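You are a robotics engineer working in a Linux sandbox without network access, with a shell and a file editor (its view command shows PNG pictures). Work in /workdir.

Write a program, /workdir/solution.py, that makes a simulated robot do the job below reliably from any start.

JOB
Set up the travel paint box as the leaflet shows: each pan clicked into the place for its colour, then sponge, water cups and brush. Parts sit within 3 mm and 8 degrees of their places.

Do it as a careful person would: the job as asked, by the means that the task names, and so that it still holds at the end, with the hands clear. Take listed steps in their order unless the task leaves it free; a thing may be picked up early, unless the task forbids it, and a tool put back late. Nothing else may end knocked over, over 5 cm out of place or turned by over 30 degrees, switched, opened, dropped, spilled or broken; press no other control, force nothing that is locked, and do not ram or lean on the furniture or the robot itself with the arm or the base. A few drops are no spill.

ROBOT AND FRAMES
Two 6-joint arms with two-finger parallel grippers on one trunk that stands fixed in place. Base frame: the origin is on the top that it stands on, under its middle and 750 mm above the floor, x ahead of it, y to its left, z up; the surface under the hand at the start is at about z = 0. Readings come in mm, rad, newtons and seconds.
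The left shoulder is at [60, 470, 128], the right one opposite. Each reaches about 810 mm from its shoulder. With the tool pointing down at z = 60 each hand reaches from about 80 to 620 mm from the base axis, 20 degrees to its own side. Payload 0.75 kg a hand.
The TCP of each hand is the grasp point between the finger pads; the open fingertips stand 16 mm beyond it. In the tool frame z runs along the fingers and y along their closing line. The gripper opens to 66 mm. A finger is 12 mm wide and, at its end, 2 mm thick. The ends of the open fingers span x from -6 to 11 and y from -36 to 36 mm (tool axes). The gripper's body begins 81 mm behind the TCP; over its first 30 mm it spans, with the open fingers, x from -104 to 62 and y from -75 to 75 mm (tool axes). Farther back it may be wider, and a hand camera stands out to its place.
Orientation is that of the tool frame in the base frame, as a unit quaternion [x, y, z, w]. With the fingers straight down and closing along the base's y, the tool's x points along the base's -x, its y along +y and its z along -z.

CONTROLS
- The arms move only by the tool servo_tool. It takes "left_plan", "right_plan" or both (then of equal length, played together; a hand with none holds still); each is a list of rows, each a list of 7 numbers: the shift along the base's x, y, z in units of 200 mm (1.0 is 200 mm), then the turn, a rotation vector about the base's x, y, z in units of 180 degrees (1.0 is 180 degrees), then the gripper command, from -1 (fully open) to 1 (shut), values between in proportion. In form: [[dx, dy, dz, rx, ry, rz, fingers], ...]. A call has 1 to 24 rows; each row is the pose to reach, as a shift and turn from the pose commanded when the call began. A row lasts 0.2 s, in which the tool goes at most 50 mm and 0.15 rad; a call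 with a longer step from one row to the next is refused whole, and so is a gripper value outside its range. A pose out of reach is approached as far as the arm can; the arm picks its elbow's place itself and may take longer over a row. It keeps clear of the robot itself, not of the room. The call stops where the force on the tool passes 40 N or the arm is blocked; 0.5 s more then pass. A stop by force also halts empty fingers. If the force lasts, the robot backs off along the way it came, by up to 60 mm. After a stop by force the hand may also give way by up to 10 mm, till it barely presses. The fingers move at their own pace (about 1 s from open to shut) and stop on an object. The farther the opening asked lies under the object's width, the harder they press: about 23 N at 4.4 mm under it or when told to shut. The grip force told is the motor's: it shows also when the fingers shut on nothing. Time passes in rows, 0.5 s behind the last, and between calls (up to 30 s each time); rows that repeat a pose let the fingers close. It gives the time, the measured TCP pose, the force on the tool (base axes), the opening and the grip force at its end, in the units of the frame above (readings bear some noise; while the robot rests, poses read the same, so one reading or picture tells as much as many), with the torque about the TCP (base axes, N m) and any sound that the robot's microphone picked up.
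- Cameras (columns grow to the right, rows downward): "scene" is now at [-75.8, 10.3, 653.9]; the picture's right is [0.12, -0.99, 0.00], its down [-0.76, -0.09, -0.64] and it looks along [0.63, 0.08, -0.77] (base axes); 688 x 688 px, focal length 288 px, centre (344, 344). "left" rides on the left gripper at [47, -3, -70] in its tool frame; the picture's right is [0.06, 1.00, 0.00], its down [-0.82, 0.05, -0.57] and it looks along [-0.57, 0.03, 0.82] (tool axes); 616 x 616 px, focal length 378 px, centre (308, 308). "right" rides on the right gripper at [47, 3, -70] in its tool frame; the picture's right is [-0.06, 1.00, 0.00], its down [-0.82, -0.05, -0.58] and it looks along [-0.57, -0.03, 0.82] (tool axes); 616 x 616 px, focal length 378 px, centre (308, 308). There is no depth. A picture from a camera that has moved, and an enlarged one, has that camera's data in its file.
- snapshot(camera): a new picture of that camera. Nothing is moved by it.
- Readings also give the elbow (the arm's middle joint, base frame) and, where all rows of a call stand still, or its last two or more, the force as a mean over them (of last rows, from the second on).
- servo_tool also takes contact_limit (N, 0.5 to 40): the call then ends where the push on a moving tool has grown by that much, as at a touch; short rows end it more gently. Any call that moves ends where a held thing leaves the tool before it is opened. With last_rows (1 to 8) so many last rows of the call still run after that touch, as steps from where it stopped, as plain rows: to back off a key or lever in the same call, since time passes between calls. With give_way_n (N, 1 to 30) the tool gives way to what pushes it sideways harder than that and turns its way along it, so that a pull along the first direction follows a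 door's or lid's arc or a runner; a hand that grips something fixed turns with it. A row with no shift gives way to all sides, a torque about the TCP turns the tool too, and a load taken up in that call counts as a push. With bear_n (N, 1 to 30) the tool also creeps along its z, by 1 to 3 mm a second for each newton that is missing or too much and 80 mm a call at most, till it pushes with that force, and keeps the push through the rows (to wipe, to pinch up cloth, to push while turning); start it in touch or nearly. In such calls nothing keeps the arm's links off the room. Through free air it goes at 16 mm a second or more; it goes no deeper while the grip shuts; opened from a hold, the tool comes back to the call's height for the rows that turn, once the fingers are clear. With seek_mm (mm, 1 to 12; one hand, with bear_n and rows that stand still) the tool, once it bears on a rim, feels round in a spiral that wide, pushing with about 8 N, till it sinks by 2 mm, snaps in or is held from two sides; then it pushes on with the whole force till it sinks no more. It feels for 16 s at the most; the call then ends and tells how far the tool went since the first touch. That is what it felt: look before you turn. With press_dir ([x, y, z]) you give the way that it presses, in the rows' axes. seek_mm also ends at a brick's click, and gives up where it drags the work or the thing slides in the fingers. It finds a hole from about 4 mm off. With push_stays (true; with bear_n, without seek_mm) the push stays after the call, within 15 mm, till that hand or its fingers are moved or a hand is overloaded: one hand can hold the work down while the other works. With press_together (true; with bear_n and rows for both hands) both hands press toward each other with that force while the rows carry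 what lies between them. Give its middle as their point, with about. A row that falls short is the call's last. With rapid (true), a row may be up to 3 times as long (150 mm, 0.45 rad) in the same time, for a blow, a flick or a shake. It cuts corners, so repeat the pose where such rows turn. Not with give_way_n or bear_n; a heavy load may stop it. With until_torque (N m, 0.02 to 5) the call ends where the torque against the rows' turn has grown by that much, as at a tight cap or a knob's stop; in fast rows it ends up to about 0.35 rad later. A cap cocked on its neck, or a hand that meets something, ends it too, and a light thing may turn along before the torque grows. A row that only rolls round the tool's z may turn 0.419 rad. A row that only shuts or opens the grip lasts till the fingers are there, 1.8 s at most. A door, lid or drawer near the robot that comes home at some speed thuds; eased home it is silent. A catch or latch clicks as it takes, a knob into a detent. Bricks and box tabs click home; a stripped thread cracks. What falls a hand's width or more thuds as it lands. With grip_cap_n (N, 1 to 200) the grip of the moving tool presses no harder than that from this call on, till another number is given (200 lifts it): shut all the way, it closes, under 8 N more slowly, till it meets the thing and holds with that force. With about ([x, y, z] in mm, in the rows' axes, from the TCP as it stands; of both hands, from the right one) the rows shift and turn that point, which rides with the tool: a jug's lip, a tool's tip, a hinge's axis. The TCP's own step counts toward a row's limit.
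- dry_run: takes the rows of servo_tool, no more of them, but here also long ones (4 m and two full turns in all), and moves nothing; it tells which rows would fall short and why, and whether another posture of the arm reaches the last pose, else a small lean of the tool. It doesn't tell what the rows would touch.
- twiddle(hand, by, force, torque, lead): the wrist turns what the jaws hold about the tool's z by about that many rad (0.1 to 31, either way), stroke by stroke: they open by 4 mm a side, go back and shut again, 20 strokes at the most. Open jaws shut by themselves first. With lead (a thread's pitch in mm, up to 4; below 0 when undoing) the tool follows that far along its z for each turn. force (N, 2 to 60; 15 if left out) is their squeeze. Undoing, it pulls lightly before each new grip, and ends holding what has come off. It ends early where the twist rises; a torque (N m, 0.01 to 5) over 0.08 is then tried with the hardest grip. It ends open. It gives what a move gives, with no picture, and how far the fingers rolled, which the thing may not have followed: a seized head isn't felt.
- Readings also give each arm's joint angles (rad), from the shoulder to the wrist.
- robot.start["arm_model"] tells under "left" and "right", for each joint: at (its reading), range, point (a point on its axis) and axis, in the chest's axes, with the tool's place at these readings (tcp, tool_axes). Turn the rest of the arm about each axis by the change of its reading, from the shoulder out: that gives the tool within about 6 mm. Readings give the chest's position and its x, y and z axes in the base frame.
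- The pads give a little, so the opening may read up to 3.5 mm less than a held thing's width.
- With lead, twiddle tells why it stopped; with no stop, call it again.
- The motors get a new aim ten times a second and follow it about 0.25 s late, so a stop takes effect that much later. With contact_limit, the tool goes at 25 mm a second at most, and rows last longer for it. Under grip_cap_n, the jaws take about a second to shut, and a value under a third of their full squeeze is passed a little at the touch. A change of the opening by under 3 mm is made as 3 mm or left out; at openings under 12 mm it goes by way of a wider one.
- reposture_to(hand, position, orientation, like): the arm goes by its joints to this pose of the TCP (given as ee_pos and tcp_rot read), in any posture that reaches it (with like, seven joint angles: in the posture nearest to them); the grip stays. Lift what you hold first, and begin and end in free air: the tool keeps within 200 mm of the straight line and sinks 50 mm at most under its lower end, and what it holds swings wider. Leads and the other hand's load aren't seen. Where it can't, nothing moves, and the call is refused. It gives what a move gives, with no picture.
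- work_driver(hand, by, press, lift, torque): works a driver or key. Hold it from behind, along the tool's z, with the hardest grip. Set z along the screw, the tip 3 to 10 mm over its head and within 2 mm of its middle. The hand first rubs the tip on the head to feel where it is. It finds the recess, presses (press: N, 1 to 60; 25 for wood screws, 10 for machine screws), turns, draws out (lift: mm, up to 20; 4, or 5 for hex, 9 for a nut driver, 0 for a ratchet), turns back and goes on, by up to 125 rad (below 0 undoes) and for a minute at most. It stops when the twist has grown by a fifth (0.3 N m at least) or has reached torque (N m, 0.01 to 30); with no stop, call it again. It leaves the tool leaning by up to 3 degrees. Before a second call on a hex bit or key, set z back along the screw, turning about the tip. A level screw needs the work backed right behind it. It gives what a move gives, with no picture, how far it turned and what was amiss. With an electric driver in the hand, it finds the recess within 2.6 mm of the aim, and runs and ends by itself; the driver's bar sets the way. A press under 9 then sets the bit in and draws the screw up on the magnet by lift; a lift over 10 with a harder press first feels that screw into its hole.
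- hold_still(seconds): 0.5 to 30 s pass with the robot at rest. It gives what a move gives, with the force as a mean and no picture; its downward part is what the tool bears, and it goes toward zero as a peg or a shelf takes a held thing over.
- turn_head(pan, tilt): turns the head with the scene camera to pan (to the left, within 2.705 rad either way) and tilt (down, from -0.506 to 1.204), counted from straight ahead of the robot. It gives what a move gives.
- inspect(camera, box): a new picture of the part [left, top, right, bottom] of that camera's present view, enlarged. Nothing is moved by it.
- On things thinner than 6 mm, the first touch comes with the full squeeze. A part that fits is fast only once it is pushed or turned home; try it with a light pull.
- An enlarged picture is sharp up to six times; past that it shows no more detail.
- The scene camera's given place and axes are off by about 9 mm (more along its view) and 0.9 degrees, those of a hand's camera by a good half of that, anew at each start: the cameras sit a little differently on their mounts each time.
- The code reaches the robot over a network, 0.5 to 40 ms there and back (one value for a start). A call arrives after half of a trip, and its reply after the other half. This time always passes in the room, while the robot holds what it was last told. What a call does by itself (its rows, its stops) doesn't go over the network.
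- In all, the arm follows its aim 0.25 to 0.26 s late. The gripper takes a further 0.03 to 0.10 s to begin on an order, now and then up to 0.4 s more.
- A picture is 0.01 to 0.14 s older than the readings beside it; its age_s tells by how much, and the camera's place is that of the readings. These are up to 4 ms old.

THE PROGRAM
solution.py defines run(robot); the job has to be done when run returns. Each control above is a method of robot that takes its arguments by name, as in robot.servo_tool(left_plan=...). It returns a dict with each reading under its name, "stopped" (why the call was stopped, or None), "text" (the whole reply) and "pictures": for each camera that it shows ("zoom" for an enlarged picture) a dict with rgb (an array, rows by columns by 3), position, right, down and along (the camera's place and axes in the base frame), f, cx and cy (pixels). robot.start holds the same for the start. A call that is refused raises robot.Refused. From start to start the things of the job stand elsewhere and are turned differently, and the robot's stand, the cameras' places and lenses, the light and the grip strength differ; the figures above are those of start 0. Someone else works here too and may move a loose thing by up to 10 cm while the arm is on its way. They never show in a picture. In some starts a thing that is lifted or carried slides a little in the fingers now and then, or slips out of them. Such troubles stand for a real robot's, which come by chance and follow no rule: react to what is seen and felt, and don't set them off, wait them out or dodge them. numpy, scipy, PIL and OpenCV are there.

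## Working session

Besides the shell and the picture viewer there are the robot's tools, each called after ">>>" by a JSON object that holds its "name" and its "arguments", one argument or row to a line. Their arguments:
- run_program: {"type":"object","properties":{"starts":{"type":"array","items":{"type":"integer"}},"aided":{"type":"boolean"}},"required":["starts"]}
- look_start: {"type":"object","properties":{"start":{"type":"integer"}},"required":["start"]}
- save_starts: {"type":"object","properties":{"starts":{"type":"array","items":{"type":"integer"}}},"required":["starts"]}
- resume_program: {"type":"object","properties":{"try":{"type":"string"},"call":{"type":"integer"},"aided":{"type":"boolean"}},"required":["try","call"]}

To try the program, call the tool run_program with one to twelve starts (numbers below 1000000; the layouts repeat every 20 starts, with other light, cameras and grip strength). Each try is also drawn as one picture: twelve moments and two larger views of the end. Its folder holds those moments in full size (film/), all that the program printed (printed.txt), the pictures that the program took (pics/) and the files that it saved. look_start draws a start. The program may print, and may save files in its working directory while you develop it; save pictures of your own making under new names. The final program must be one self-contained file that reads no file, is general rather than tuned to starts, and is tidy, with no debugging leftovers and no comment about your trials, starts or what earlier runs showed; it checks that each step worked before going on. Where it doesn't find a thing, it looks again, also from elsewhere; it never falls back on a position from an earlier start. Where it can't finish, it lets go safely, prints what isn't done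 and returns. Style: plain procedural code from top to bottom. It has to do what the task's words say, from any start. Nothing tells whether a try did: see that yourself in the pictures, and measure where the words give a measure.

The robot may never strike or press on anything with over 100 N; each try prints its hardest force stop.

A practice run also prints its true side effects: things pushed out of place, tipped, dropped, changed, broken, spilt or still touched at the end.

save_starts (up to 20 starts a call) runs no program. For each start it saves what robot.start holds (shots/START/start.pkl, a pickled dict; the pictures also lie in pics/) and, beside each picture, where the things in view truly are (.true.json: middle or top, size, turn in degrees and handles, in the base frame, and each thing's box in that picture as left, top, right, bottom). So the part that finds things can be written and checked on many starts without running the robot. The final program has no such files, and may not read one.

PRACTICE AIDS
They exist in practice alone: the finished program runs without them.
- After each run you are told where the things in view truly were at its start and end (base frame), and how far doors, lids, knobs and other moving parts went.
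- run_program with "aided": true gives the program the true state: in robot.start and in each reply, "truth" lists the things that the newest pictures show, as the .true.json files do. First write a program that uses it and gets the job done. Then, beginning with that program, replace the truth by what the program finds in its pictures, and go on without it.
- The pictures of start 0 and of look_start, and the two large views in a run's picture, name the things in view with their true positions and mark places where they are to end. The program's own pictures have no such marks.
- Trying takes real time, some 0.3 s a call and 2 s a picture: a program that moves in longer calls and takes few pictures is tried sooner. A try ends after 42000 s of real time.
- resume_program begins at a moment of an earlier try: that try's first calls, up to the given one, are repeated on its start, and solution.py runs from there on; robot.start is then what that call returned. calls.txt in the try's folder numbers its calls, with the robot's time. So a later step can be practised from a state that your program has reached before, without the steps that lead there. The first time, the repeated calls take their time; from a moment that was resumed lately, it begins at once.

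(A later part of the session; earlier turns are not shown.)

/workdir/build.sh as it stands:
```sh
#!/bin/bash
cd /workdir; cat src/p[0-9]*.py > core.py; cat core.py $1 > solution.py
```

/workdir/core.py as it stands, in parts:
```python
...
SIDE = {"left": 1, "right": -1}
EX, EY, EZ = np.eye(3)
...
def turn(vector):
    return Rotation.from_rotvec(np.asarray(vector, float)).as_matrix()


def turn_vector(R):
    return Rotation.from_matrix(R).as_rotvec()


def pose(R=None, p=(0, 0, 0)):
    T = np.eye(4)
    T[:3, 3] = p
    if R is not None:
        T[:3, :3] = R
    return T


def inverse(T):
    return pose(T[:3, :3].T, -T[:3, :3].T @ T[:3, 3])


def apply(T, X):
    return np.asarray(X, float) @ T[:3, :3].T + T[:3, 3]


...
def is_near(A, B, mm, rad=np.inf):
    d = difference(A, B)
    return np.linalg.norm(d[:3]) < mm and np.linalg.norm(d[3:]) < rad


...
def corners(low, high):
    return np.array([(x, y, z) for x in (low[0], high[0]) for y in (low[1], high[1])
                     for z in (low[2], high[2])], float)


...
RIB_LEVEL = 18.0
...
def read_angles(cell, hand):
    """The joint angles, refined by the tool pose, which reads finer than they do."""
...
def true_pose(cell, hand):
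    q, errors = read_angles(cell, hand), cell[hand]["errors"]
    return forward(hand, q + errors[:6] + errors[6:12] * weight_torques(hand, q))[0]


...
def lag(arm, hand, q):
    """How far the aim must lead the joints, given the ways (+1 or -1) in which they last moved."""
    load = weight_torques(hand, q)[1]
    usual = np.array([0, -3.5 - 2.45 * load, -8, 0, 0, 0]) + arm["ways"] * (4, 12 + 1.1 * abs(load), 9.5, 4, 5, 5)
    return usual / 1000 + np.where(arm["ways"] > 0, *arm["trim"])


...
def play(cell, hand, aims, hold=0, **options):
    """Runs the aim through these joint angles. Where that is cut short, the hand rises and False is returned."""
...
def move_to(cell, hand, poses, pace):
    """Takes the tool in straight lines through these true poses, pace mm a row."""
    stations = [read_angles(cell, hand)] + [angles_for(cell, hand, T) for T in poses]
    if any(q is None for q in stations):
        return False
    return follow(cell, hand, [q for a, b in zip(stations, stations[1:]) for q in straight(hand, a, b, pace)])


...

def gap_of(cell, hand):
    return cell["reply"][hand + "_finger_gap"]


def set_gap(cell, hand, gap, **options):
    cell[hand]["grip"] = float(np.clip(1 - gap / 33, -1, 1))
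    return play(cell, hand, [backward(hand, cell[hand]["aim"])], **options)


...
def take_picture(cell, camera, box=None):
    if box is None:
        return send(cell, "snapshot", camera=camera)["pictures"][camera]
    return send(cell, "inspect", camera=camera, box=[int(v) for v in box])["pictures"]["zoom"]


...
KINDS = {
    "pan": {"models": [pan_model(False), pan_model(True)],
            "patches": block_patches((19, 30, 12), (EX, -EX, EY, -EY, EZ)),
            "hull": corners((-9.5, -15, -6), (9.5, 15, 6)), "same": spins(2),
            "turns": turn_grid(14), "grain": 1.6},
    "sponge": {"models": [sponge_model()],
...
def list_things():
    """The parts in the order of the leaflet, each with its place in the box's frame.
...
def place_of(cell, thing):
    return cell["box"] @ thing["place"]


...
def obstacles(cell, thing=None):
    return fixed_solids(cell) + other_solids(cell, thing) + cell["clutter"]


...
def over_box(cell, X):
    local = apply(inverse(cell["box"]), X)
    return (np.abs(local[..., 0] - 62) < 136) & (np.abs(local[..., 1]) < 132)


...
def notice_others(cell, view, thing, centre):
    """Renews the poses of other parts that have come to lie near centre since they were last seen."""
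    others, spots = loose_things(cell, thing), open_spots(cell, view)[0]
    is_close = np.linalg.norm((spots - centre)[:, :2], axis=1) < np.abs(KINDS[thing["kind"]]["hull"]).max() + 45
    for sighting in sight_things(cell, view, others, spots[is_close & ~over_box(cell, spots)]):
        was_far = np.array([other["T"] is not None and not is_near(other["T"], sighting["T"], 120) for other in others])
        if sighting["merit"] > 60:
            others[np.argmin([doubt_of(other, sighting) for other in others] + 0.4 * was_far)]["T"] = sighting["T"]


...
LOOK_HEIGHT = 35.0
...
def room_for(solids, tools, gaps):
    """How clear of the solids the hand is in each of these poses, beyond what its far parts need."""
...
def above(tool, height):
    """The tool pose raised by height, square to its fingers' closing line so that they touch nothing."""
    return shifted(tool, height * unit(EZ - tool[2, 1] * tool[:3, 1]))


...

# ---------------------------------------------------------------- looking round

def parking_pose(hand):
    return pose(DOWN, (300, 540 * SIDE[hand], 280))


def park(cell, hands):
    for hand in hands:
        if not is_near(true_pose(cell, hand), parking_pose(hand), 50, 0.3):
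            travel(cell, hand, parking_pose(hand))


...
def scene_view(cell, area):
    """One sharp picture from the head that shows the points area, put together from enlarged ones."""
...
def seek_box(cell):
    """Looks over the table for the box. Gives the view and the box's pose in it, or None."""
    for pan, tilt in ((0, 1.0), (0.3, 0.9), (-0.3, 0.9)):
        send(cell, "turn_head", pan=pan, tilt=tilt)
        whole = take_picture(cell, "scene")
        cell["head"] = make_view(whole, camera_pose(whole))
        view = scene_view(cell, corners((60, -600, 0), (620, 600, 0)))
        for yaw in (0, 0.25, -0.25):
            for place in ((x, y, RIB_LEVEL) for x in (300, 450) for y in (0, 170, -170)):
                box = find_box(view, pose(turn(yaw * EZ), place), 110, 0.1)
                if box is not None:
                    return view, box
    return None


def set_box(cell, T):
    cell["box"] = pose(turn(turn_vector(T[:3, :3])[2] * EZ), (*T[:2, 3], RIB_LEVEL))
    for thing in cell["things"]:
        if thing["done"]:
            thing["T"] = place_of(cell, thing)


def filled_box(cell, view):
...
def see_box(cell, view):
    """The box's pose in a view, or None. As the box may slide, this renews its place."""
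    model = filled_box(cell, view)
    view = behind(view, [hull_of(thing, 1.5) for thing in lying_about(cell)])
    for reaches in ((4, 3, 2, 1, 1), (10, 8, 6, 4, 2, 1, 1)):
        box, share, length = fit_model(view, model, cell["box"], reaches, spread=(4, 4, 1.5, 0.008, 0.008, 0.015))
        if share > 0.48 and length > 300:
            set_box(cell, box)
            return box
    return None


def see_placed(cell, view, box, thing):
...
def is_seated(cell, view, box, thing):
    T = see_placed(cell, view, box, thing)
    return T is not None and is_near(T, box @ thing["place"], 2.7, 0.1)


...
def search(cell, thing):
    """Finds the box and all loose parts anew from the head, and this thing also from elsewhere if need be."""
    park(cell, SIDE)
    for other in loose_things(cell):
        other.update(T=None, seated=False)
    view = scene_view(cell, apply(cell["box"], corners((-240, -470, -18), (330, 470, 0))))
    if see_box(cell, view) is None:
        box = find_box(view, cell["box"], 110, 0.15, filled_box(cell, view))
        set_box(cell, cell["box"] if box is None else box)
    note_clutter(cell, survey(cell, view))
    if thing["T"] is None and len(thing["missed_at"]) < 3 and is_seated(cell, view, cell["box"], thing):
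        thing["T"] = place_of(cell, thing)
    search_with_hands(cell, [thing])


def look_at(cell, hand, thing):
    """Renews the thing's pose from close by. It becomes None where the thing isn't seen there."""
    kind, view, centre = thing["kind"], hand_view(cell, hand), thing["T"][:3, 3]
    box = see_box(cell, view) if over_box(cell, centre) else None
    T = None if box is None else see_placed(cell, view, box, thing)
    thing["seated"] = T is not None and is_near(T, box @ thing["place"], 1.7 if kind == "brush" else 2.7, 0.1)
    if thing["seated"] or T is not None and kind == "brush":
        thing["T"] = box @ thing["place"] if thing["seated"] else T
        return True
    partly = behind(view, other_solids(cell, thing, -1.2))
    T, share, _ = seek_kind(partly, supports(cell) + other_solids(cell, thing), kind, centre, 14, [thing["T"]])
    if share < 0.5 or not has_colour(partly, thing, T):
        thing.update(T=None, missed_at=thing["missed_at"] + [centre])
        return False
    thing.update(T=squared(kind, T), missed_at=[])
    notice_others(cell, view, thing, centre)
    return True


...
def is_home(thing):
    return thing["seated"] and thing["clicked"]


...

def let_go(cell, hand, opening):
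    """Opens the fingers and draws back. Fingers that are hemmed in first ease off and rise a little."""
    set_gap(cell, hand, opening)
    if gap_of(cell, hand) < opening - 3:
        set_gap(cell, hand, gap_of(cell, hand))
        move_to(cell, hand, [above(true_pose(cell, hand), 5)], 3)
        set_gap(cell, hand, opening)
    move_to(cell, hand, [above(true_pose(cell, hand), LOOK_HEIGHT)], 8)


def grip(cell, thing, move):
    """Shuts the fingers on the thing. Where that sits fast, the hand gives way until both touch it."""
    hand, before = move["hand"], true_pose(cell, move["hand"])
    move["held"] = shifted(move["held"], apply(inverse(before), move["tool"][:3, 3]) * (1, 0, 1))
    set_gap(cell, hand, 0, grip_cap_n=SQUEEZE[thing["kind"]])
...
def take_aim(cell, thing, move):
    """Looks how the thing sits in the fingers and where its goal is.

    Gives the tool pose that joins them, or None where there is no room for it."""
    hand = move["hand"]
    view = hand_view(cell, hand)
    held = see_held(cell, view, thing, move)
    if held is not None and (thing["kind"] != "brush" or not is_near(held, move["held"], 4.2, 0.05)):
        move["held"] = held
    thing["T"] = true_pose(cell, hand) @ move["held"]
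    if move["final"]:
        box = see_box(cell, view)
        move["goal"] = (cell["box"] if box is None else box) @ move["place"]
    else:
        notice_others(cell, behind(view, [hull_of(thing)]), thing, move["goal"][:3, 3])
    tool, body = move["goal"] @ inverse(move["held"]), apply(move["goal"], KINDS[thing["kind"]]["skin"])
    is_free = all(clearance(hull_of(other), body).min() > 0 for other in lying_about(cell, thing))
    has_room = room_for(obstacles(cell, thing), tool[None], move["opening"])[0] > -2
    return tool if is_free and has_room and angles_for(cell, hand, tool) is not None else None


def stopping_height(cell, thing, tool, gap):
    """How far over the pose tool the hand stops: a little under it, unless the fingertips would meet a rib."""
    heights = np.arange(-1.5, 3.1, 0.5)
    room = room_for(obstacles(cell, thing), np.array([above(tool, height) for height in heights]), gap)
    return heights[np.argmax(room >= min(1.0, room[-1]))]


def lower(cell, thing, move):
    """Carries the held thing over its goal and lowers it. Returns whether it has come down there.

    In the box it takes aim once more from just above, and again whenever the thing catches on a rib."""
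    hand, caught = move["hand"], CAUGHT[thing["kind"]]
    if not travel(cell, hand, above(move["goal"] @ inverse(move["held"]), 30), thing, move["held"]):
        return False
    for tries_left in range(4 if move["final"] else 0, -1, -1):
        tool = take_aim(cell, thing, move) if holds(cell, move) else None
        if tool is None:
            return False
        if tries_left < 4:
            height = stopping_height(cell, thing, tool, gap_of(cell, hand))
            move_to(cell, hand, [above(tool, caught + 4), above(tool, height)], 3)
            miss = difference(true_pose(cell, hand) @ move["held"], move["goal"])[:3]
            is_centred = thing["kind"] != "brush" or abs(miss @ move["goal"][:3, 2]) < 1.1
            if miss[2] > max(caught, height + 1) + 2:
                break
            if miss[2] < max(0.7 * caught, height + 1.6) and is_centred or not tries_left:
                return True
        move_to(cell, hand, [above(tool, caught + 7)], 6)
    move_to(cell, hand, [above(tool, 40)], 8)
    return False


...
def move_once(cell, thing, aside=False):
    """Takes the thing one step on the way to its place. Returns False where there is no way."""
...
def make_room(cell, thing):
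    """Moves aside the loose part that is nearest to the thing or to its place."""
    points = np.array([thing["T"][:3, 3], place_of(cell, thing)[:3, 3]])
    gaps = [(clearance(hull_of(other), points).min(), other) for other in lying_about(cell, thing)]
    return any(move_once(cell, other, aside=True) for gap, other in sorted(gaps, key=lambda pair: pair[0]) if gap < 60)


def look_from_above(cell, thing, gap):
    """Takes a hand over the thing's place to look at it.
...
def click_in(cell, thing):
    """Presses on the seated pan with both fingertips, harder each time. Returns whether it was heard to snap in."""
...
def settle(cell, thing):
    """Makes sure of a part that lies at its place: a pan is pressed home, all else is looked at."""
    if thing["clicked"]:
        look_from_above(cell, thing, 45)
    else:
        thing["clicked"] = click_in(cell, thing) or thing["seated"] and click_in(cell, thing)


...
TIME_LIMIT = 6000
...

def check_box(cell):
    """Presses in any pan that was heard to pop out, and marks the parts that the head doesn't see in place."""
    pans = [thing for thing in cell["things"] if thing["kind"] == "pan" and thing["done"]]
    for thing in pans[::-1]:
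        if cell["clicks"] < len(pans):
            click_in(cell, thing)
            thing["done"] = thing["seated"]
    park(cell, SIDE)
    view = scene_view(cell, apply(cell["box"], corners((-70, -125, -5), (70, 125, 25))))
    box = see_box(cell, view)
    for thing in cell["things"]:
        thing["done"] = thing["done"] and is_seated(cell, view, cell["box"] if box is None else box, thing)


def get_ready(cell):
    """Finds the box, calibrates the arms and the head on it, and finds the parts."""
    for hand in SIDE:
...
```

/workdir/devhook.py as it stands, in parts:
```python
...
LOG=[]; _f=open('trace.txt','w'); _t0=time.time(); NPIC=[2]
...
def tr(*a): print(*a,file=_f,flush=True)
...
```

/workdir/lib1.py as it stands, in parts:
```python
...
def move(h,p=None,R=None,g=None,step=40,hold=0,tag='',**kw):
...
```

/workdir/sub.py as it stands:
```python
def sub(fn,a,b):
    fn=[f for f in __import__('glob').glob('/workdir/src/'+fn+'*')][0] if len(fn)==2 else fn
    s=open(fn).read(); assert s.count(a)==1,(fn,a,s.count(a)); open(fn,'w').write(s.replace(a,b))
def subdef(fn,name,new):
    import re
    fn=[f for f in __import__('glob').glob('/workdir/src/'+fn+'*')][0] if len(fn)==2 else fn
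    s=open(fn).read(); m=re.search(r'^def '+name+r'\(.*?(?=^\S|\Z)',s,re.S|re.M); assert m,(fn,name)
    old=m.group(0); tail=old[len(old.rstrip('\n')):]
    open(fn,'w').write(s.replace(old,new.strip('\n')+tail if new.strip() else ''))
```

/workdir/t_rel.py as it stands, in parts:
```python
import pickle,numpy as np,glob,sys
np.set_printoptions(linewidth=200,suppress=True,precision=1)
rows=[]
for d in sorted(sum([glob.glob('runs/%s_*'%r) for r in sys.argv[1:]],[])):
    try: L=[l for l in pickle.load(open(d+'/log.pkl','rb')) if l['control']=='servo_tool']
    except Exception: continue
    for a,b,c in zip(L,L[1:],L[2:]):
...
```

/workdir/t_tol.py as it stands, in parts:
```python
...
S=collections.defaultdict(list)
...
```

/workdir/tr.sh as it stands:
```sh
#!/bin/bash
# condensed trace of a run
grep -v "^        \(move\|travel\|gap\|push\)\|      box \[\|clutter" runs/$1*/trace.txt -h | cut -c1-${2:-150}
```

```bash
cd /workdir && export OMP_NUM_THREADS=1 OPENBLAS_NUM_THREADS=1; cat >> t_tol.py <<'E'
from core import *
P={t['name']:t for t in list_things()}
print('--- corner distances')
for k,v in sorted(S.items()):
    c=[]
    for d,n,e,sh,L in v:
        H=KINDS[k[0]]['hull']@P[n]['place'][:3,:3].T
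        c.append(np.linalg.norm(H@turn(np.radians(e[3:])).T+e[:3]-H,axis=1).max())
    c=np.array(c); print(k,np.percentile(c,[50,90,97,99]))
    for i in np.argsort(-c)[:12 if k==('pan','hand') else 5]: print('     %.1f'%c[i],*v[i])
E
python t_tol.py 021 022 | awk '/--- corner/{f=1} f'
```

```text
--- corner distances
('brush', 'hand') [1.5 2.9 3.3 4.6]
     5.3 022_start118 brush [ 2.8  4.2 -0.   0.1 -0.  -0.3] 0.34 159.0
     3.2 021_start66 brush [ 0.3  3.1 -0.   0.3 -0.   0. ] 0.8 255.0
     3.1 021_start66 brush [ 0.2  2.9 -0.  -0.6  0.  -0.1] 0.71 265.0
     2.9 021_start66 brush [ 0.2  2.5  0.   1.  -0.  -0. ] 0.65 234.0
     2.7 022_start101 brush [-0.4  2.5 -0.   0.5  0.  -0.2] 0.76 267.0
('brush', 'head') [1.3 1.8 2.  2.2]
     2.2 021_start72 brush [ 0.4  1.9 -0.   0.5  0.   0.4] 0.71 302.0
     1.9 021_start67 brush [ 0.1 -1.7  0.   0.3  0.   0.5] 0.51 302.0
     1.8 021_start68 brush [-0.   1.3 -0.   0.9  0.   0.4] 0.64 302.0
     1.7 021_start64 brush [ 0.1  1.4 -0.   0.6  0.   0.3] 0.66 302.0
     1.7 022_start120 brush [ 0.8 -0.3 -0.   0.9  0.   0.3] 0.72 302.0
('cup', 'hand') [0.7 1.1 1.2 1.4]
     1.5 021_start72 back cup [ 0.9  0.6 -0.4 -0.1  0.9 -0. ] 0.91 176.0
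     1.2 022_start111 front cup [ 0.5  0.2 -0.8  0.2 -0.7  0. ] 0.9 180.0
     1.2 022_start111 back cup [ 0.6  0.8 -0.4 -0.3  0.2 -0. ] 0.9 175.0
     1.1 021_start64 front cup [ 0.9  0.   0.4 -0.1  0.3  0. ] 0.94 176.0
     1.1 021_start71 back cup [ 0.2  1.  -0.2  0.1  0.   0. ] 0.91 174.0
('cup', 'head') [0.6 1.5 1.5 1.6]
     1.6 022_start115 front cup [-0.9  0.2  1.   0.4  0.5 -0. ] 0.91 172.0
     1.6 022_start117 back cup [-0.4  0.2  1.3  0.2  0.5 -0. ] 0.94 172.0
     1.5 022_start116 front cup [-0.9 -0.4  1.   0.1  0.3  0. ] 0.94 173.0
     1.5 022_start116 front cup [-0.9 -0.4  1.   0.1  0.3  0. ] 0.94 173.0
     1.5 022_start116 front cup [-0.9 -0.4  1.   0.1  0.3  0. ] 0.94 173.0
('pan', 'hand') [1.4 1.9 2.5 4. ]
     4.9 022_start119 black [ 2.1 -0.3  1.5 -0.3 -9.2 -0.1] 0.89 208.0
     4.4 021_start69 purple [-1.1 -0.2  1.5  0.2  9.1  0.5] 0.86 210.0
     4.2 021_start69 purple [-1.1 -0.3  1.3 -0.   9.1  0.5] 0.9 214.0
     4.2 022_start119 black [ 0.8 -0.1  1.7  1.  -7.7 -0.5] 0.79 183.0
     4.2 021_start69 purple [-1.2  0.2  1.2  0.1  9.3  0.1] 0.89 214.0
     4.1 022_start119 black [ 0.8 -0.2  1.5  0.8 -8.  -0.5] 0.79 175.0
     4.0 021_start69 purple [-1.   0.2  1.2 -0.3  8.9  0. ] 0.84 207.0
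     3.5 021_start69 purple [-1.   0.2  1.  -0.9  7.1 -0.3] 0.84 181.0
     3.1 021_start69 purple [-0.9 -0.   0.6 -0.6  7.6  0.4] 0.87 172.0
     3.1 021_start64 green [0.3 0.9 1.4 6.7 0.6 0.1] 0.76 213.0
     3.0 021_start100 green [ 0.4  1.   1.2  6.7 -0.1 -0.6] 0.71 182.0
     2.9 021_start66 green [0.4 0.9 1.2 6.8 0.3 0. ] 0.75 187.0
('pan', 'head') [1.  1.8 2.3 2.6]
     3.4 022_start115 yellow [-1.7 -0.5  1.8 -1.3  2.6  0.5] 0.77 165.0
     3.3 022_start116 green [-1.6  0.   2.7  0.2  0.7 -0.2] 0.93 192.0
     3.3 022_start116 green [-1.6  0.   2.7  0.2  0.7 -0.2] 0.93 192.0
     3.2 022_start108 brown [-1.6  0.   2.6 -0.1  0.4 -0.5] 0.87 192.0
     3.1 022_start116 green [-1.5  0.   2.5 -0.1  0.5  0. ] 0.93 192.0
('sponge', 'hand') [1.5 2.6 3.9 4.5]
     4.9 022_start117 sponge [-0.2  0.2  2.1 -0.6 -3.9 -0.1] 0.8 147.0
     3.5 022_start116 sponge [-0.8  0.1  2.3 -0.4 -1.4 -0.2] 0.9 171.0
     2.6 021_start67 sponge [-0.1  0.3  2.3  0.7 -0.3  0.1] 0.94 177.0
     2.6 022_start111 sponge [ 0.8 -0.7 -1.4  0.5 -1.2 -0. ] 0.93 161.0
     2.4 022_start102 sponge [ 0.9 -0.6 -1.4  0.3 -1.  -0. ] 0.94 160.0
('sponge', 'head') [1.9 2.2 3.1 3.1]
     3.2 022_start108 sponge [-1.2 -0.4  2.4 -1.6  0.3  0.1] 0.81 187.0
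     3.1 022_start108 sponge [-1.1 -0.4  2.4 -1.7  0.2  0.1] 0.83 187.0
     3.1 022_start108 sponge [-1.  -0.5  2.4 -1.7  0.2 -0. ] 0.83 187.0
     3.0 022_start108 sponge [-1.1 -0.4  2.3 -1.6  0.3  0.1] 0.8 187.0
     2.4 022_start102 sponge [-0.2 -1.1  0.9 -3.4 -0.3 -0.2] 0.82 242.0
```

```bash
cd /workdir && export OMP_NUM_THREADS=1 OPENBLAS_NUM_THREADS=1; for d in runs/019_* runs/020_* runs/021_* runs/022_*; do n=$(grep -c "box None" $d/trace.txt); t=$(grep -c "      box " $d/trace.txt); [ $n -gt 0 ] && echo $d $n of $t; done; grep -h -B1 -A1 "box None" runs/021_*/trace.txt runs/022_start1{0[1238],1?,20}/trace.txt | cut -c1-140 | head -30; timeout 200 python t_rel.py 021 | tail -1; cat runs/02[12]_*/trace.txt | grep "      box \[" | sed 's/.*share //' | awk '{print $1}' | sort -n | head -20 | tr '\n' ' '
```

```text
runs/020_start65 9 of 86
runs/022_start105 354 of 356
slope [ 0.  -1.7]
0.55 0.55 0.55 0.56 0.56 0.57 0.58 0.58 0.59 0.59 0.59 0.60 0.60 0.60 0.60 0.60 0.62 0.62 0.62 0.62 
```

```bash
cd /workdir && export OMP_NUM_THREADS=1 OPENBLAS_NUM_THREADS=1; python summ.py 022 | cut -c1-220; ./tr.sh 022_start118 | grep -v "seated? .* True\|held pic\|stop at" | grep -n "FAILED\|NOT THERE\|LOWER\|identify\|SPOT\|NOTICED\|!!.*stopped [^N]\|False" | head -30
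```

```text
===== runs/022_start101 The paint box is set up. | calls 478 real 1115 cpu 137
   pink True picks=3 lowers=4 pics ['57']
   orange True picks=2 lowers=3 pics ['68']
   teal True picks=1 pickfail=1 lowers=2 notthere=1 search=1 pics ['91']
   == CHECK clicks 12 loose 4 unseated=1 pics []
   brush True picks=2 lowers=4 unseated=3 pics ['135']
===== runs/022_start102 The paint box is set up. | calls 448 real 1120 cpu 146
   orange True picks=2 lowers=3 pics ['52']
   white True picks=2 pickfail=1 lowers=3 notthere=1 search=1 pics ['60']
   black True picks=3 lowers=4 pics ['77']
===== runs/022_start103 The paint box is set up. | calls 448 real 1020 cpu 100
   purple True picks=3 lowers=4 pics ['30']
   white True picks=2 lowers=3 pics ['61']
   grey True picks=2 lowers=3 pics ['83']
   sponge True picks=1 lowers=4 pics ['102']
   front cup True picks=2 lowers=3 pics ['113']
===== runs/022_start105    reply = send(cell, "servo_tool", **{hand + "_plan": rows_for(arm, part)}, **options) |   File "solution.py", line 1770, in send |     if reply['time']>2300: raise RuntimeError('dev abort') |   
   purple False picks=1 pickfail=1 lowers=2 notthere=1 search=16 stop=2 thud=2 boxnone=3 unseated=1 pics ['32']
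   red False picks=10 lowers=20 clickfail=9 boxnone=48 pics ['60']
   yellow False picks=10 lowers=20 clickfail=9 boxnone=48 pics ['109']
   pink False picks=10 lowers=20 clickfail=9 boxnone=48 pics ['158']
   orange False picks=10 lowers=20 clickfail=9 boxnone=48 pics ['207']
   white False picks=10 lowers=20 clickfail=9 boxnone=48 pics ['256']
   black False picks=10 lowers=20 clickfail=9 boxnone=48 pics ['305']
   brown False picks=10 lowers=19 clickfail=8 boxnone=43 denied=2 pics ['354']
   END   CLICK teal False
   END   CLICK teal False
   END   CLICK teal False
   END   CLICK teal False
   END     if reply['time']>2300: raise RuntimeError('dev abort')
   END RuntimeError: dev abort
===== runs/022_start108 The paint box is set up. | calls 458 real 1057 cpu 120
   purple True picks=1 lowers=2 stop=2 pics ['32']
   pink True picks=1 lowers=2 unseated=1 pics ['48']
   orange True picks=2 lowers=3 pics ['53']
   brown True picks=2 lowers=2 search=1 stop=2 lowfail=1 pics ['71']
   sponge True picks=2 lowers=3 pics ['107']
   == CHECK clicks 12 loose 4 unseated=2 pics []
   == CHECK clicks 12 loose 2 unseated=2 pics []
   == CHECK clicks 12 loose 1 unseated=1 pics []
   == CHECK clicks 12 loose 0 unseated=1 pics []
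===== runs/022_start111 The paint box is set up. | calls 442 real 1044 cpu 100
   pink True picks=3 lowers=4 pics ['47']
   white True picks=2 lowers=3 pics ['63']
   sponge True picks=1 pickfail=1 lowers=2 notthere=1 search=1 pics ['102']
===== runs/022_start115 The paint box is set up. | calls 392 real 914 cpu 78
   white True picks=2 lowers=3 pics ['57']
   == CHECK clicks 12 loose 0 unseated=1 pics []
===== runs/022_start116 Not done: green | calls 417 real 947 cpu 76
   sponge True picks=1 lowers=2 unseated=1 pics ['94']
   == CHECK clicks 12 loose 4 unseated=1 pics []
   front cup True picks=2 lowers=3 pics ['103']
   == CHECK clicks 12 loose 1 unseated=1 pics []
   == CHECK clicks 12 loose 1 unseated=1 pics []
===== runs/022_start117 The paint box is set up. | calls 461 real 1075 cpu 105
   purple True picks=2 lowers=3 pics ['32']
   yellow True picks=3 lowers=4 pics ['45']
   green True picks=2 lowers=3 pics ['92']
   == CHECK clicks 12 loose 3 unseated=1 pics []
   brush True picks=1 pickfail=1 lowers=2 notthere=1 search=1 pics ['120']
   == CHECK clicks 12 loose 0 unseated=1 pics []
===== runs/022_start118 The paint box is set up. | calls 545 real 1383 cpu 236
   purple True picks=1 pickfail=1 lowers=3 notthere=1 search=1 pics ['32']
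   white True picks=4 lowers=6 spot=1 lowfail=1 pics ['67']
   black True picks=3 lowers=4 notthere=1 search=1 pics ['84']
   green True picks=4 lowers=5 noticed=1 pics ['118']
   == CHECK clicks 12 loose 1 unseated=2 pics []
   brush True picks=1 pickfail=1 lowers=2 notthere=1 search=1 unseated=2 pics ['153']
===== runs/022_start119 The paint box is set up. | calls 536 real 1300 cpu 166
   white True picks=2 lowers=3 pics ['57']
   black True picks=3 lowers=5 notthere=1 search=1 clickfail=2 unseated=3 pics ['65']
   brown True picks=3 lowers=4 pics ['87']
   teal True picks=2 lowers=3 pics ['98']
   green True picks=2 lowers=4 spot=1 lowfail=1 pics ['111']
   sponge True picks=2 lowers=3 pics ['127']
   back cup True picks=2 lowers=3 pics ['135']
===== runs/022_start120 The paint box is set up. | calls 466 real 1192 cpu 152
   red True picks=2 lowers=3 pics ['37']
   yellow True picks=3 lowers=4 notthere=1 search=1 denied=1 pics ['45']
   orange True picks=2 lowers=3 pics ['69']
   white True picks=2 lowers=4 pics ['77']
   == CHECK clicks 12 loose 3 unseated=1 pics []
   == CHECK clicks 12 loose 1 unseated=2 pics []
3:identify pic 31 missing [] cpu 20
6:    look pic 32 purple NOT THERE share 0.39 len 57 col -1.00
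7:  PICK purple FAILED
8:identify pic 40 missing [] cpu 47
52:  LOWER refused white
53:  SPOT_FOR [ 127.7 -110.2    9.5]
80:    look pic 89 black NOT THERE share 0.87 len 222 col 0.60
81:identify pic 97 missing [] cpu 35
115:      NOTICED pic 118 brush [237.8  89.7  29.3] was [ 466.4 -125.1   28. ]
161:      seated? yellow False [-1.4 -0.4  2.1  0.3 -0.1 -0. ] share 0.88 len 167 col 0.17
162:      seated? teal False [-1.2 -0.4  2.   0.3  0.4 -0.6] share 0.91 len 168 col 0.11
165:      seated? brush False [ 2.8  4.2 -0.   0.1 -0.  -0.3] share 0.34 len 159 col 0.66
167:      seated? brush False [-1.9 -0.3 -0.   0.6 -0.  -0.5] share 0.30 len 191 col 0.50
168:    look pic 154 brush NOT THERE share 0.45 len 88 col 0.42
169:  PICK brush FAILED
170:identify pic 162 missing [] cpu 2
```

```bash
cd /workdir && awk '/plan black/{f=1} f{print} /INSTALL black/{exit}' runs/022_start119/trace.txt | grep -v "      box \[\|clutter" | cut -c1-150 | head -80
```

```text
 plan black  cpu 6 call 195 t=407
        travel left True [-0.5 -0.1 -1.  -0.1 -0.3 -0.1]
        travel right True [ 0.2 -0.6 -1.2 -0.   0.   0. ]
    look pic 65 black moved [ 2.2  2.7  1.   1.5  0.2 -0.1] at [ 228.4 -239.6   10.4] tilt 92 share 0.91 len 139 col 0.15
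        gap 43 -> 43.3 0.0
        move True [ 1.7  0.4 -0.6  0.  -0.2  0.3] F [0.  0.2 1.4] z 25
        gap 0 -> 29.3 16.0
        move True [ 0.6  0.9 -0.8 -0.1 -0.1  0.1] F [-0.1  0.7 -3.1] z 50
  PICK black right w30 o43 tilt 42>50 [ 129.  -190.7    6. ] gap 29.3
        travel right True [-2.3  0.5 -0.7  0.1  0.5 -0.1]
    held pic 66 [ 0.7  0.1 -0.5  0.1 -1.3  0. ] share 0.96 len 147 gap 29.3
      stop at -1.5
        move True [ 0.3  1.7  1.7  0.3 -0.   0. ] F [-3.1  0.1  7.1] z 19
        gap 36 -> 36.3 0.0
        move True [ 0.1  0.1 -0.3  0.3  0.3 -0.3] F [ 0.2 -0.4 -3.4] z 54
    look pic 67 black moved [ 0.4 -0.4 -0.6 -0.1  1.8  0.2] at [ 129.7 -189.3    5.6] tilt 2 share 0.83 len 223 col 0.07
 plan black  cpu 0 call 209 t=450
        travel right True [-0.6 -0.   0.3  0.1 -0.3 -0.1]
    look pic 68 black moved [ 1.3 -0.3 -0.1  0.7 -1.8  0.2] at [ 131.  -189.6    5.5] tilt 1 share 0.87 len 182 col 0.09
        gap 32 -> 32.2 0.1
        move True [-0.2 -0.7  1.1 -0.2 -0.2 -0.1] F [-0.3  0.9  2.3] z 25
        gap 0 -> 18.2 15.7
        move True [-0.3 -0.8 -0.  -0.1 -0.2  0. ] F [-1.4  0.5 -2.9] z 50
  PICK black right w19 o32 tilt 1>0 final gap 18.2
        travel right True [-0.6 -1.2 -0.7  0.3  0.2 -0.1]
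    held pic 69 [-0.7 -0.  -0.3 -0.3  1.7  0.4] share 0.87 len 158 gap 18.1
        move True [-1.1 -1.9 -1.8 -0.2  0.2  0. ] F [-1.9 -1.8  0.6] z 52
    held pic 70 [-0.6 -0.1 -0.4 -0.3  1.8  0.4] share 0.89 len 155 gap 18.1
      stop at -1.5
        move True [ 2.  -0.9  2.7  0.3 -0.1 -0. ] F [-0.3  0.6  8.4] z 40
        gap 25 -> 25.1 0.0
        move True [ 0.4 -1.6 -1.5 -0.  -0.1  0. ] F [-0.6 -0.5 -2.7] z 72
      seated? black False [ 2.1 -0.3  1.5 -0.3 -9.2 -0.1] share 0.89 len 208 col 0.17
    look pic 71 black moved [ 0.5  0.3  0.  -0.6 -9.2 -0.1] at [266.3  38.3  23.2] tilt 9 share 0.89 len 180 col 0.17
        travel right True [-1.2  0.2  1.1  0.1  0.1 -0.1]
        travel left True [ 1.   1.9 -0.   0.1  0.1  0.1]
      seated? black False [ 0.8 -0.2  1.5  0.8 -8.  -0.5] share 0.79 len 175 col 0.63
    look pic 72 black NOT THERE share 0.93 len 164 col 0.68
  CLICK black False
        travel left True [ 1.1  0.  -0.5  0.1 -0.1  0. ]
identify pic 80 missing [] cpu 34
        travel left True [-0.1 -0.8  0.2  0.   0.   0.1]
      seated? black False [ 0.8 -0.1  1.7  1.  -7.7 -0.5] share 0.79 len 183 col 0.55
    look pic 81 black moved [ 1.5  0.9 -1.1 -0.6  0.4 -3.1] at [264.7  39.1  23.5] tilt 1 share 0.86 len 210 col 0.37
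  CLICK black False
 plan black  cpu 0 call 242 t=538
        travel left True [ 1.2 -0.1 -0.5 -0.  -0.   0.2]
      seated? black True [ 1.2 -0.3  1.1 -0.1 -2.1 -0.2] share 0.83 len 165 col 0.07
    look pic 82 black SEATED
        gap 32 -> 32.2 0.0
        move True [ 1.   0.9 -0.1  0.2 -0.1  0.1] F [ 0.  -1.4  1.9] z 41
        gap 0 -> 18.2 15.3
        move True [-1.1  0.3  1.5 -0.1 -0.3  0. ] F [-0.1  1.9 -1.7] z 66
  PICK black left w19 o32 tilt 0>0 final gap 18.2
        travel left True [-1.1 -0.4 -0.6 -0.2 -0.  -0.1]
    held pic 83 [ -4.3   0.    0.6  -0.1 -10.8  -0.2] share 0.81 len 124 gap 18.2
        move True [ 0.1  0.3 -0.1 -0.  -0.3  0. ] F [-2.7  3.7  0.1] z 51
    held pic 84 [-3.3  0.1 -0.6 -0.1 -8.1 -0.3] share 0.94 len 143 gap 18.2
      stop at -1.5
        move True [ 0.2 -0.1  0.3 -0.2 -0.   0.1] F [ 0.9 -0.6  7. ] z 38
        gap 25 -> 25.3 0.1
        move True [-0.7 -0.9 -1.1  0.1  0.1 -0.3] F [ 0.1  0.1 -2.6] z 71
      seated? black True [ 0.2  0.1  0.2  0.1 -0.7 -0.1] share 0.92 len 164 col 0.18
    look pic 85 black SEATED
        travel left True [ 1.8  1.1  0.2 -0.  -0.  -0.1]
      seated? black True [-0.   0.2  0.7  0.8 -0.3 -0.1] share 0.90 len 173 col 0.21
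    look pic 86 black SEATED
        move True [ 0.5 -0.8  1.2 -0.  -0.4 -0.3] F [ 1.2  0.4 10.5] z 44
      !! call 260 t=569 stopped None heard snap
        push 14 True F [ 1.6 -1.6 19.1] [ 0.2  0.6 -1.1  0.1 -0.2  0.1]
        move True [ 0.2  0.6 -0.1 -0.  -0.1 -0.1] F [ 1.1  0.6 -3. ] z 69
  CLICK black True
== INSTALL black True cpu 50 real 772
```

```bash
cd /workdir && awk '/plan purple/{f=1} f{print} /INSTALL purple/{exit}' runs/022_start108/trace.txt | grep -v "      box \[\|clutter" | cut -c1-170 | head -40;  awk '/plan brown/{f=1} f{print} /INSTALL brown/{exit}' runs/022_start108/trace.txt | grep -v "      box \[\|clutter" | cut -c1-170 | head -22; awk '/plan black/{f=1} f{print} /INSTALL black/{exit}' runs/022_start118/trace.txt | grep -v "      box \[\|clutter\|        " | cut -c1-170 | head -30
```

```text
 plan purple  cpu 0 call 58 t=115
        travel right True [-2.1 -0.7 -3.7 -0.3  0.6  0.1]
    look pic 32 purple moved [ -0.3   0.2   0.6  -0.2   0.8 179.9] at [ 339.4 -202.9   19.4] tilt 1 share 0.92 len 216 col 0.12
        gap 32 -> 32.0 0.0
        move True [-0.4  0.3 -1.2 -0.3  0.   0. ] F [1.3 0.5 1.9] z 38
        gap 0 -> 18.1 15.7
        move True [ 0.9  0.7  2.7  0.3 -0.2  0. ] F [-0.5  0.3 -2.6] z 63
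  PICK purple right w19 o32 tilt 1>0 final gap 18.1
        travel right True [ 0.1  1.9 -0.6 -0.1  0.2  0. ]
    held pic 33 [-0.8 -0.  -1.3  0.1 -0.2  0.3] share 0.87 len 158 gap 18.1
        move True [ 0.7  0.9  0.6  0.1  0.1 -0.3] F [1.4 1.1 1.5] z 48
    held pic 34 [-0.7  0.  -1.8 -0.1 -0.5  0.3] share 0.87 len 166 gap 18.1
      stop at -1.5
        move True [ 1.2  1.1  1.6 -0.1 -0.2  0.2] F [ 0.9  0.1 11.2] z 37
        gap 25 -> 25.7 2.6
      !! call 72 t=172 stopped stopped in row 3 (right hand): the held thing left the tool; the commanded pose is now the measured one heard None
        move False [-0.1 -1.3 17.5 -1.9  1.   0.6] F [0.8 1.  1.7] z 70
      seated? purple True [ 0.4  0.3  0.3 -1.3  0.7 -0. ] share 0.93 len 182 col 0.07
    look pic 35 purple SEATED
        travel right True [-1.   0.5  0.5  0.1  0.1 -0.2]
      seated? purple True [ 0.5  0.3  0.2 -0.8  0.6  0.2] share 0.93 len 172 col 0.23
    look pic 36 purple SEATED
        move True [ 0.2  0.5  0.8 -0.2 -0.3  0. ] F [2.1 1.7 9.8] z 44
      !! call 79 t=182 stopped None heard snap
        push 14 True F [ 3.   1.7 24.2] [-0.1 -0.1 -0.7 -0.   0.   0.2]
        move True [ 0.3  1.  -0.8 -0.   0.1  0.1] F [ 0.9  0.4 -2.4] z 69
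  CLICK purple True
== INSTALL purple True cpu 2 real 315
 plan brown  cpu 0 call 235 t=498
        travel right True [ 0.5 -0.6 -1.1  0.  -0.2 -0.3]
        travel left True [ 2.3  0.3 -1.5  0.2  0.1  0.1]
    look pic 71 brown moved [ -1.9  -2.6   0.2   4.4  -0.1 179.6] at [482.7 235.4  19.1] tilt 3 share 0.95 len 187 col 0.07
        gap 32 -> 32.3 0.1
        move True [ 0.9  0.3 -2.5  0.1  0.3 -0.3] F [-2.7  0.8  0.9] z 35
        gap 0 -> 18.5 16.2
        move True [ 0.8  0.8 -0.5  0.1  0.4 -0.2] F [-0.5  0.6 -3. ] z 60
  PICK brown left w19 o32 tilt 10>10 final gap 18.5
      !! call 245 t=521 stopped stopped in row 4 (left hand): the held thing left the tool; the commanded pose is now the measured one heard None
        travel left False [215.7 251.5  57.9  -1.8   4.5 -75.2]
  LOWER refused brown
        travel left True [ 0.8 -1.   3.3  0.3 -0.3 -0.1]
identify pic 79 missing [] cpu 33
 plan brown  cpu 0 call 257 t=529
        travel left True [-0.1 -0.4 -1.9 -0.2  0.1  0. ]
    look pic 80 brown moved [  -1.2   -2.5    1.     0.3    0.1 -179.7] at [471.9 246.3  19.9] tilt 0 share 0.96 len 217 col 0.19
        gap 32 -> 32.0 0.1
        move True [ 0.9  0.1  0.2 -0.   0.2  0.2] F [ 1.1 -0.3  2.3] z 36
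        gap 0 -> 18.1 16.2
        move True [ 0.4 -0.2  0.1  0.2  0.1  0.1] F [-0.6  0.4 -2.7] z 61
  PICK brown left w19 o32 tilt 0>0 final gap 18.1
 plan black  cpu 6 call 260 t=629
    look pic 84 black moved [   1.3    2.6    0.8  -41.  -175.2   -3.6] at [ 194.9 -235.7   10.2] tilt 92 share 0.87 len 207 col 0.05
  PICK black right w30 o43 tilt 2>0 [ 251.8 -160.4   22.5] gap 29.2
    held pic 85 [ 0.1 -0.1 -1.7  0.2  0.6  0.2] share 0.90 len 191 gap 29.2
      stop at -1.5
    look pic 86 black moved [ 0.1 -0.1 -0.2 -2.1 -1.4 -0. ] at [ 252.4 -159.9   23.8] tilt 92 share 0.93 len 171 col 0.15
 plan black  cpu 6 call 275 t=667
    look pic 87 black moved [ 0.5 -0.2 -0.5  0.4  0.4  0.1] at [ 252.9 -160.1   23.3] tilt 92 share 0.91 len 139 col 0.18
  PICK black left w30 o43 tilt 42>50 [253.9 274.6  19. ] gap 29.2
    held pic 88 [ 0.6 -0.1 -0.6  0.2  0.9 -0.1] share 0.97 len 127 gap 29.2
      stop at -1.5
    look pic 89 black NOT THERE share 0.87 len 222 col 0.60
identify pic 97 missing [] cpu 35
 plan black  cpu 0 call 300 t=719
    look pic 98 black moved [ 1.1 -0.7 -0.8  0.6 -0.3  0. ] at [253.8 275.8  18.5] tilt 0 share 0.96 len 217 col 0.12
  PICK black left w19 o32 tilt 0>0 final gap 18.2
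    held pic 99 [-0.8  0.1  0.1 -0.3  0.7 -0.2] share 0.91 len 169 gap 18.2
    held pic 100 [-0.8  0.1  0.2 -0.3  0.6 -0.2] share 0.94 len 172 gap 18.2
      stop at -1.5
      seated? black True [ 0.   0.1  0.5  0.3 -0.2  0.2] share 0.96 len 197 col 0.19
    look pic 101 black SEATED
      seated? black True [-0.2  0.2  0.8  0.8  0.1 -0.1] share 0.94 len 176 col 0.06
    look pic 102 black SEATED
      !! call 319 t=785 stopped None heard snap
  CLICK black True
== INSTALL black True cpu 52 real 979
```

```bash
cd /workdir && export OMP_NUM_THREADS=1 OPENBLAS_NUM_THREADS=1; python - <<'E'
from sub import *
sub('p4','''    return usual / 1000 + np.where(arm["ways"] > 0, *arm["trim"])''','''    return usual / 1000 + (arm["trim"] * [1 + arm["ways"], 1 - arm["ways"]]).sum(0) / 2''')
sub('p4','''def gap_of(cell, hand):''','''def ease_off(cell, hand):
    """Aims the joints at where they are, so that the hand neither pushes nor sinks once it lets go."""
    arm, q = cell[hand], read_angles(cell, hand)
    arm["ways"] = np.zeros(6)
    play(cell, hand, [q + lag(arm, hand, q)])


def gap_of(cell, hand):''')
sub('p7','''        if sighting["merit"] > 60:
            others[''','''        if sighting["merit"] > 60 and not over_box(cell, sighting["T"][:3, 3]):
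            others[''')
subdef('p9','set_box','''
def set_box(cell, T):
    cell.update(box=pose(turn(turn_vector(T[:3, :3])[2] * EZ), (*T[:2, 3], RIB_LEVEL)), box_missed=0)
    for thing in cell["things"]:
        if thing["done"]:
            thing["T"] = place_of(cell, thing)
''')
sub('p9','''            set_box(cell, box)
            return box
    return None
''','''            set_box(cell, box)
            return box
    cell["box_missed"] += 1
    return None
''')
sub('p9','''        set_box(cell, cell["box"] if box is None else box)
''','''        if box is not None:
            set_box(cell, box)
''')
sub('p9','''is_near(T, box @ thing["place"], 1.7 if kind == "brush" else 2.7, 0.1)''','''is_near(T, box @ thing["place"], *TOLERANCE[kind])''')
sub('p9','''# ---------------------------------------------------------------- looking round

''','''# ---------------------------------------------------------------- looking round

# For each kind: how far off its place (mm, rad) it may seem from close by and still count as seated.
TOLERANCE = {"pan": (2.7, 0.1), "sponge": (2.7, 0.04), "cup": (2.2, 0.05), "brush": (1.7, 0.05)}


''')
subdef('p9','let_go','''
def let_go(cell, hand, opening):
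    """Opens the fingers and draws back. Fingers that are hemmed in, or pinch a rib, are first worked free."""
    ease_off(cell, hand)
    set_gap(cell, hand, opening)
    if gap_of(cell, hand) < opening - 3:
        set_gap(cell, hand, gap_of(cell, hand))
        move_to(cell, hand, [above(true_pose(cell, hand), 5)], 3)
        set_gap(cell, hand, opening)
    for gap in (opening + 5, opening - 3):
        if cell["reply"][hand + "_finger_force"] > 1.5:
            set_gap(cell, hand, gap)
    move_to(cell, hand, [above(true_pose(cell, hand), LOOK_HEIGHT)], 8)
''')
sub('p9','''    Gives the tool pose that joins them, or None where there is no room for it."""''','''    Gives the tool pose that joins them, or None where the box isn't seen or there is no room."""''')
sub('p9','''        move["goal"] = (cell["box"] if box is None else box) @ move["place"]
''','''        if box is None:
            return None
        move["goal"] = box @ move["place"]
''')
subdef('p9','stopping_height','''
def stopping_height(cell, thing, move):
    """How far over its goal the held thing is to stop: a little under it, unless the fingertips would meet a rib."""
    tool = (cell["box"] @ move["place"] if move["final"] else move["goal"]) @ inverse(move["held"])
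    heights = np.arange(-1.5, 3.1, 0.5)
    room = room_for(obstacles(cell, thing), np.array([above(tool, h) for h in heights]), gap_of(cell, move["hand"]))
    return heights[np.argmax(room >= min(1.0, room[-1]))]
''')
sub('p9','stopping_height(cell, thing, tool, gap_of(cell, hand))','stopping_height(cell, thing, move)')
subdef('p9','install','''
def must_stop(cell):
    """Whether time is up, or both the hands and the head have looked for the box in vain."""
    return cell["reply"]["time"] > TIME_LIMIT or cell["box_missed"] > 4


def install(cell, thing):
    """Works on one part until it sits in its place; a pan must also have clicked."""
    thing.update(seated=False, missed_at=[])
    for _ in range(10):
        if must_stop(cell):
            break
        if thing["T"] is None or cell["box_missed"]:
            search(cell, thing)
        if thing["T"] is None:
            break
        if not is_home(thing) and is_near(thing["T"], place_of(cell, thing), 8):
            settle(cell, thing)
        if is_home(thing):
            break
        if thing["T"] is not None and not move_once(cell, thing) and not make_room(cell, thing):
            cell["clutter"] = []
    thing["done"] = is_home(thing)
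''')
subdef('p9','check_box','''
def check_box(cell):
    """Presses in any pan that was heard to pop out. A part that the head doesn't see in place is looked at closely."""
    pans = [thing for thing in cell["things"] if thing["kind"] == "pan" and thing["done"]]
    for thing in pans[::-1]:
        if cell["clicks"] < len(pans):
            click_in(cell, thing)
            thing["done"] = thing["seated"]
    park(cell, SIDE)
    view = scene_view(cell, apply(cell["box"], corners((-70, -125, -5), (70, 125, 25))))
    box = see_box(cell, view)
    for thing in cell["things"]:
        if thing["done"] and (box is None or not is_seated(cell, view, box, thing)):
            thing["done"] = False
            thing["done"] = look_from_above(cell, thing, 45) is not None
''')
E
sed -i 's/r is not None and is_near(r,P,1.7 if th\[.kind.\]==.brush. else 2.3,.1)/r is not None and is_near(r,P,*TOLERANCE[th["kind"]])/' devhook.py
cat >> devhook.py <<'E'
_let_go=let_go
def let_go(cell,hand,opening):
    n=len(LOG); a=cell['reply']; _let_go(cell,hand,opening); R=[a]+[l for l in LOG[n:] if l['control']=='servo_tool']
    tr('      LETGO',' | '.join('dz %.1f F %.1f gap %.1f ff %.1f'%(r[hand+'_ee_pos'][2]-a[hand+'_ee_pos'][2],r[hand+'_wrist_force'][2],r[hand+'_finger_gap'],r[hand+'_finger_force']) for r in R[:-1]))
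E
./build.sh devhook.py; python -c "import solution"; awk 'length>120' core.py; grep -n "def check_box" -A16 core.py
```

```text
1726:def check_box(cell):
1727-    """Presses in any pan that was heard to pop out. A part that the head doesn't see in place is looked at closely."""
1728-    pans = [thing for thing in cell["things"] if thing["kind"] == "pan" and thing["done"]]
1729-    for thing in pans[::-1]:
1730-        if cell["clicks"] < len(pans):
1731-            click_in(cell, thing)
1732-            thing["done"] = thing["seated"]
1733-    park(cell, SIDE)
1734-    view = scene_view(cell, apply(cell["box"], corners((-70, -125, -5), (70, 125, 25))))
1735-    box = see_box(cell, view)
1736-    for thing in cell["things"]:
1737-        if thing["done"] and (box is None or not is_seated(cell, view, box, thing)):
1738-            thing["done"] = False
1739-            thing["done"] = look_from_above(cell, thing, 45) is not None
1740-
1741-
1742-def get_ready(cell):
```

```bash
cd /workdir && python - <<'E'
from sub import *
sub('p9','''            thing["done"] = False
            thing["done"] = look_from_above''','''            thing["done"] = look_from_above''')
E
./build.sh devhook.py; python -c "import solution"
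```

```text
(no output)
```

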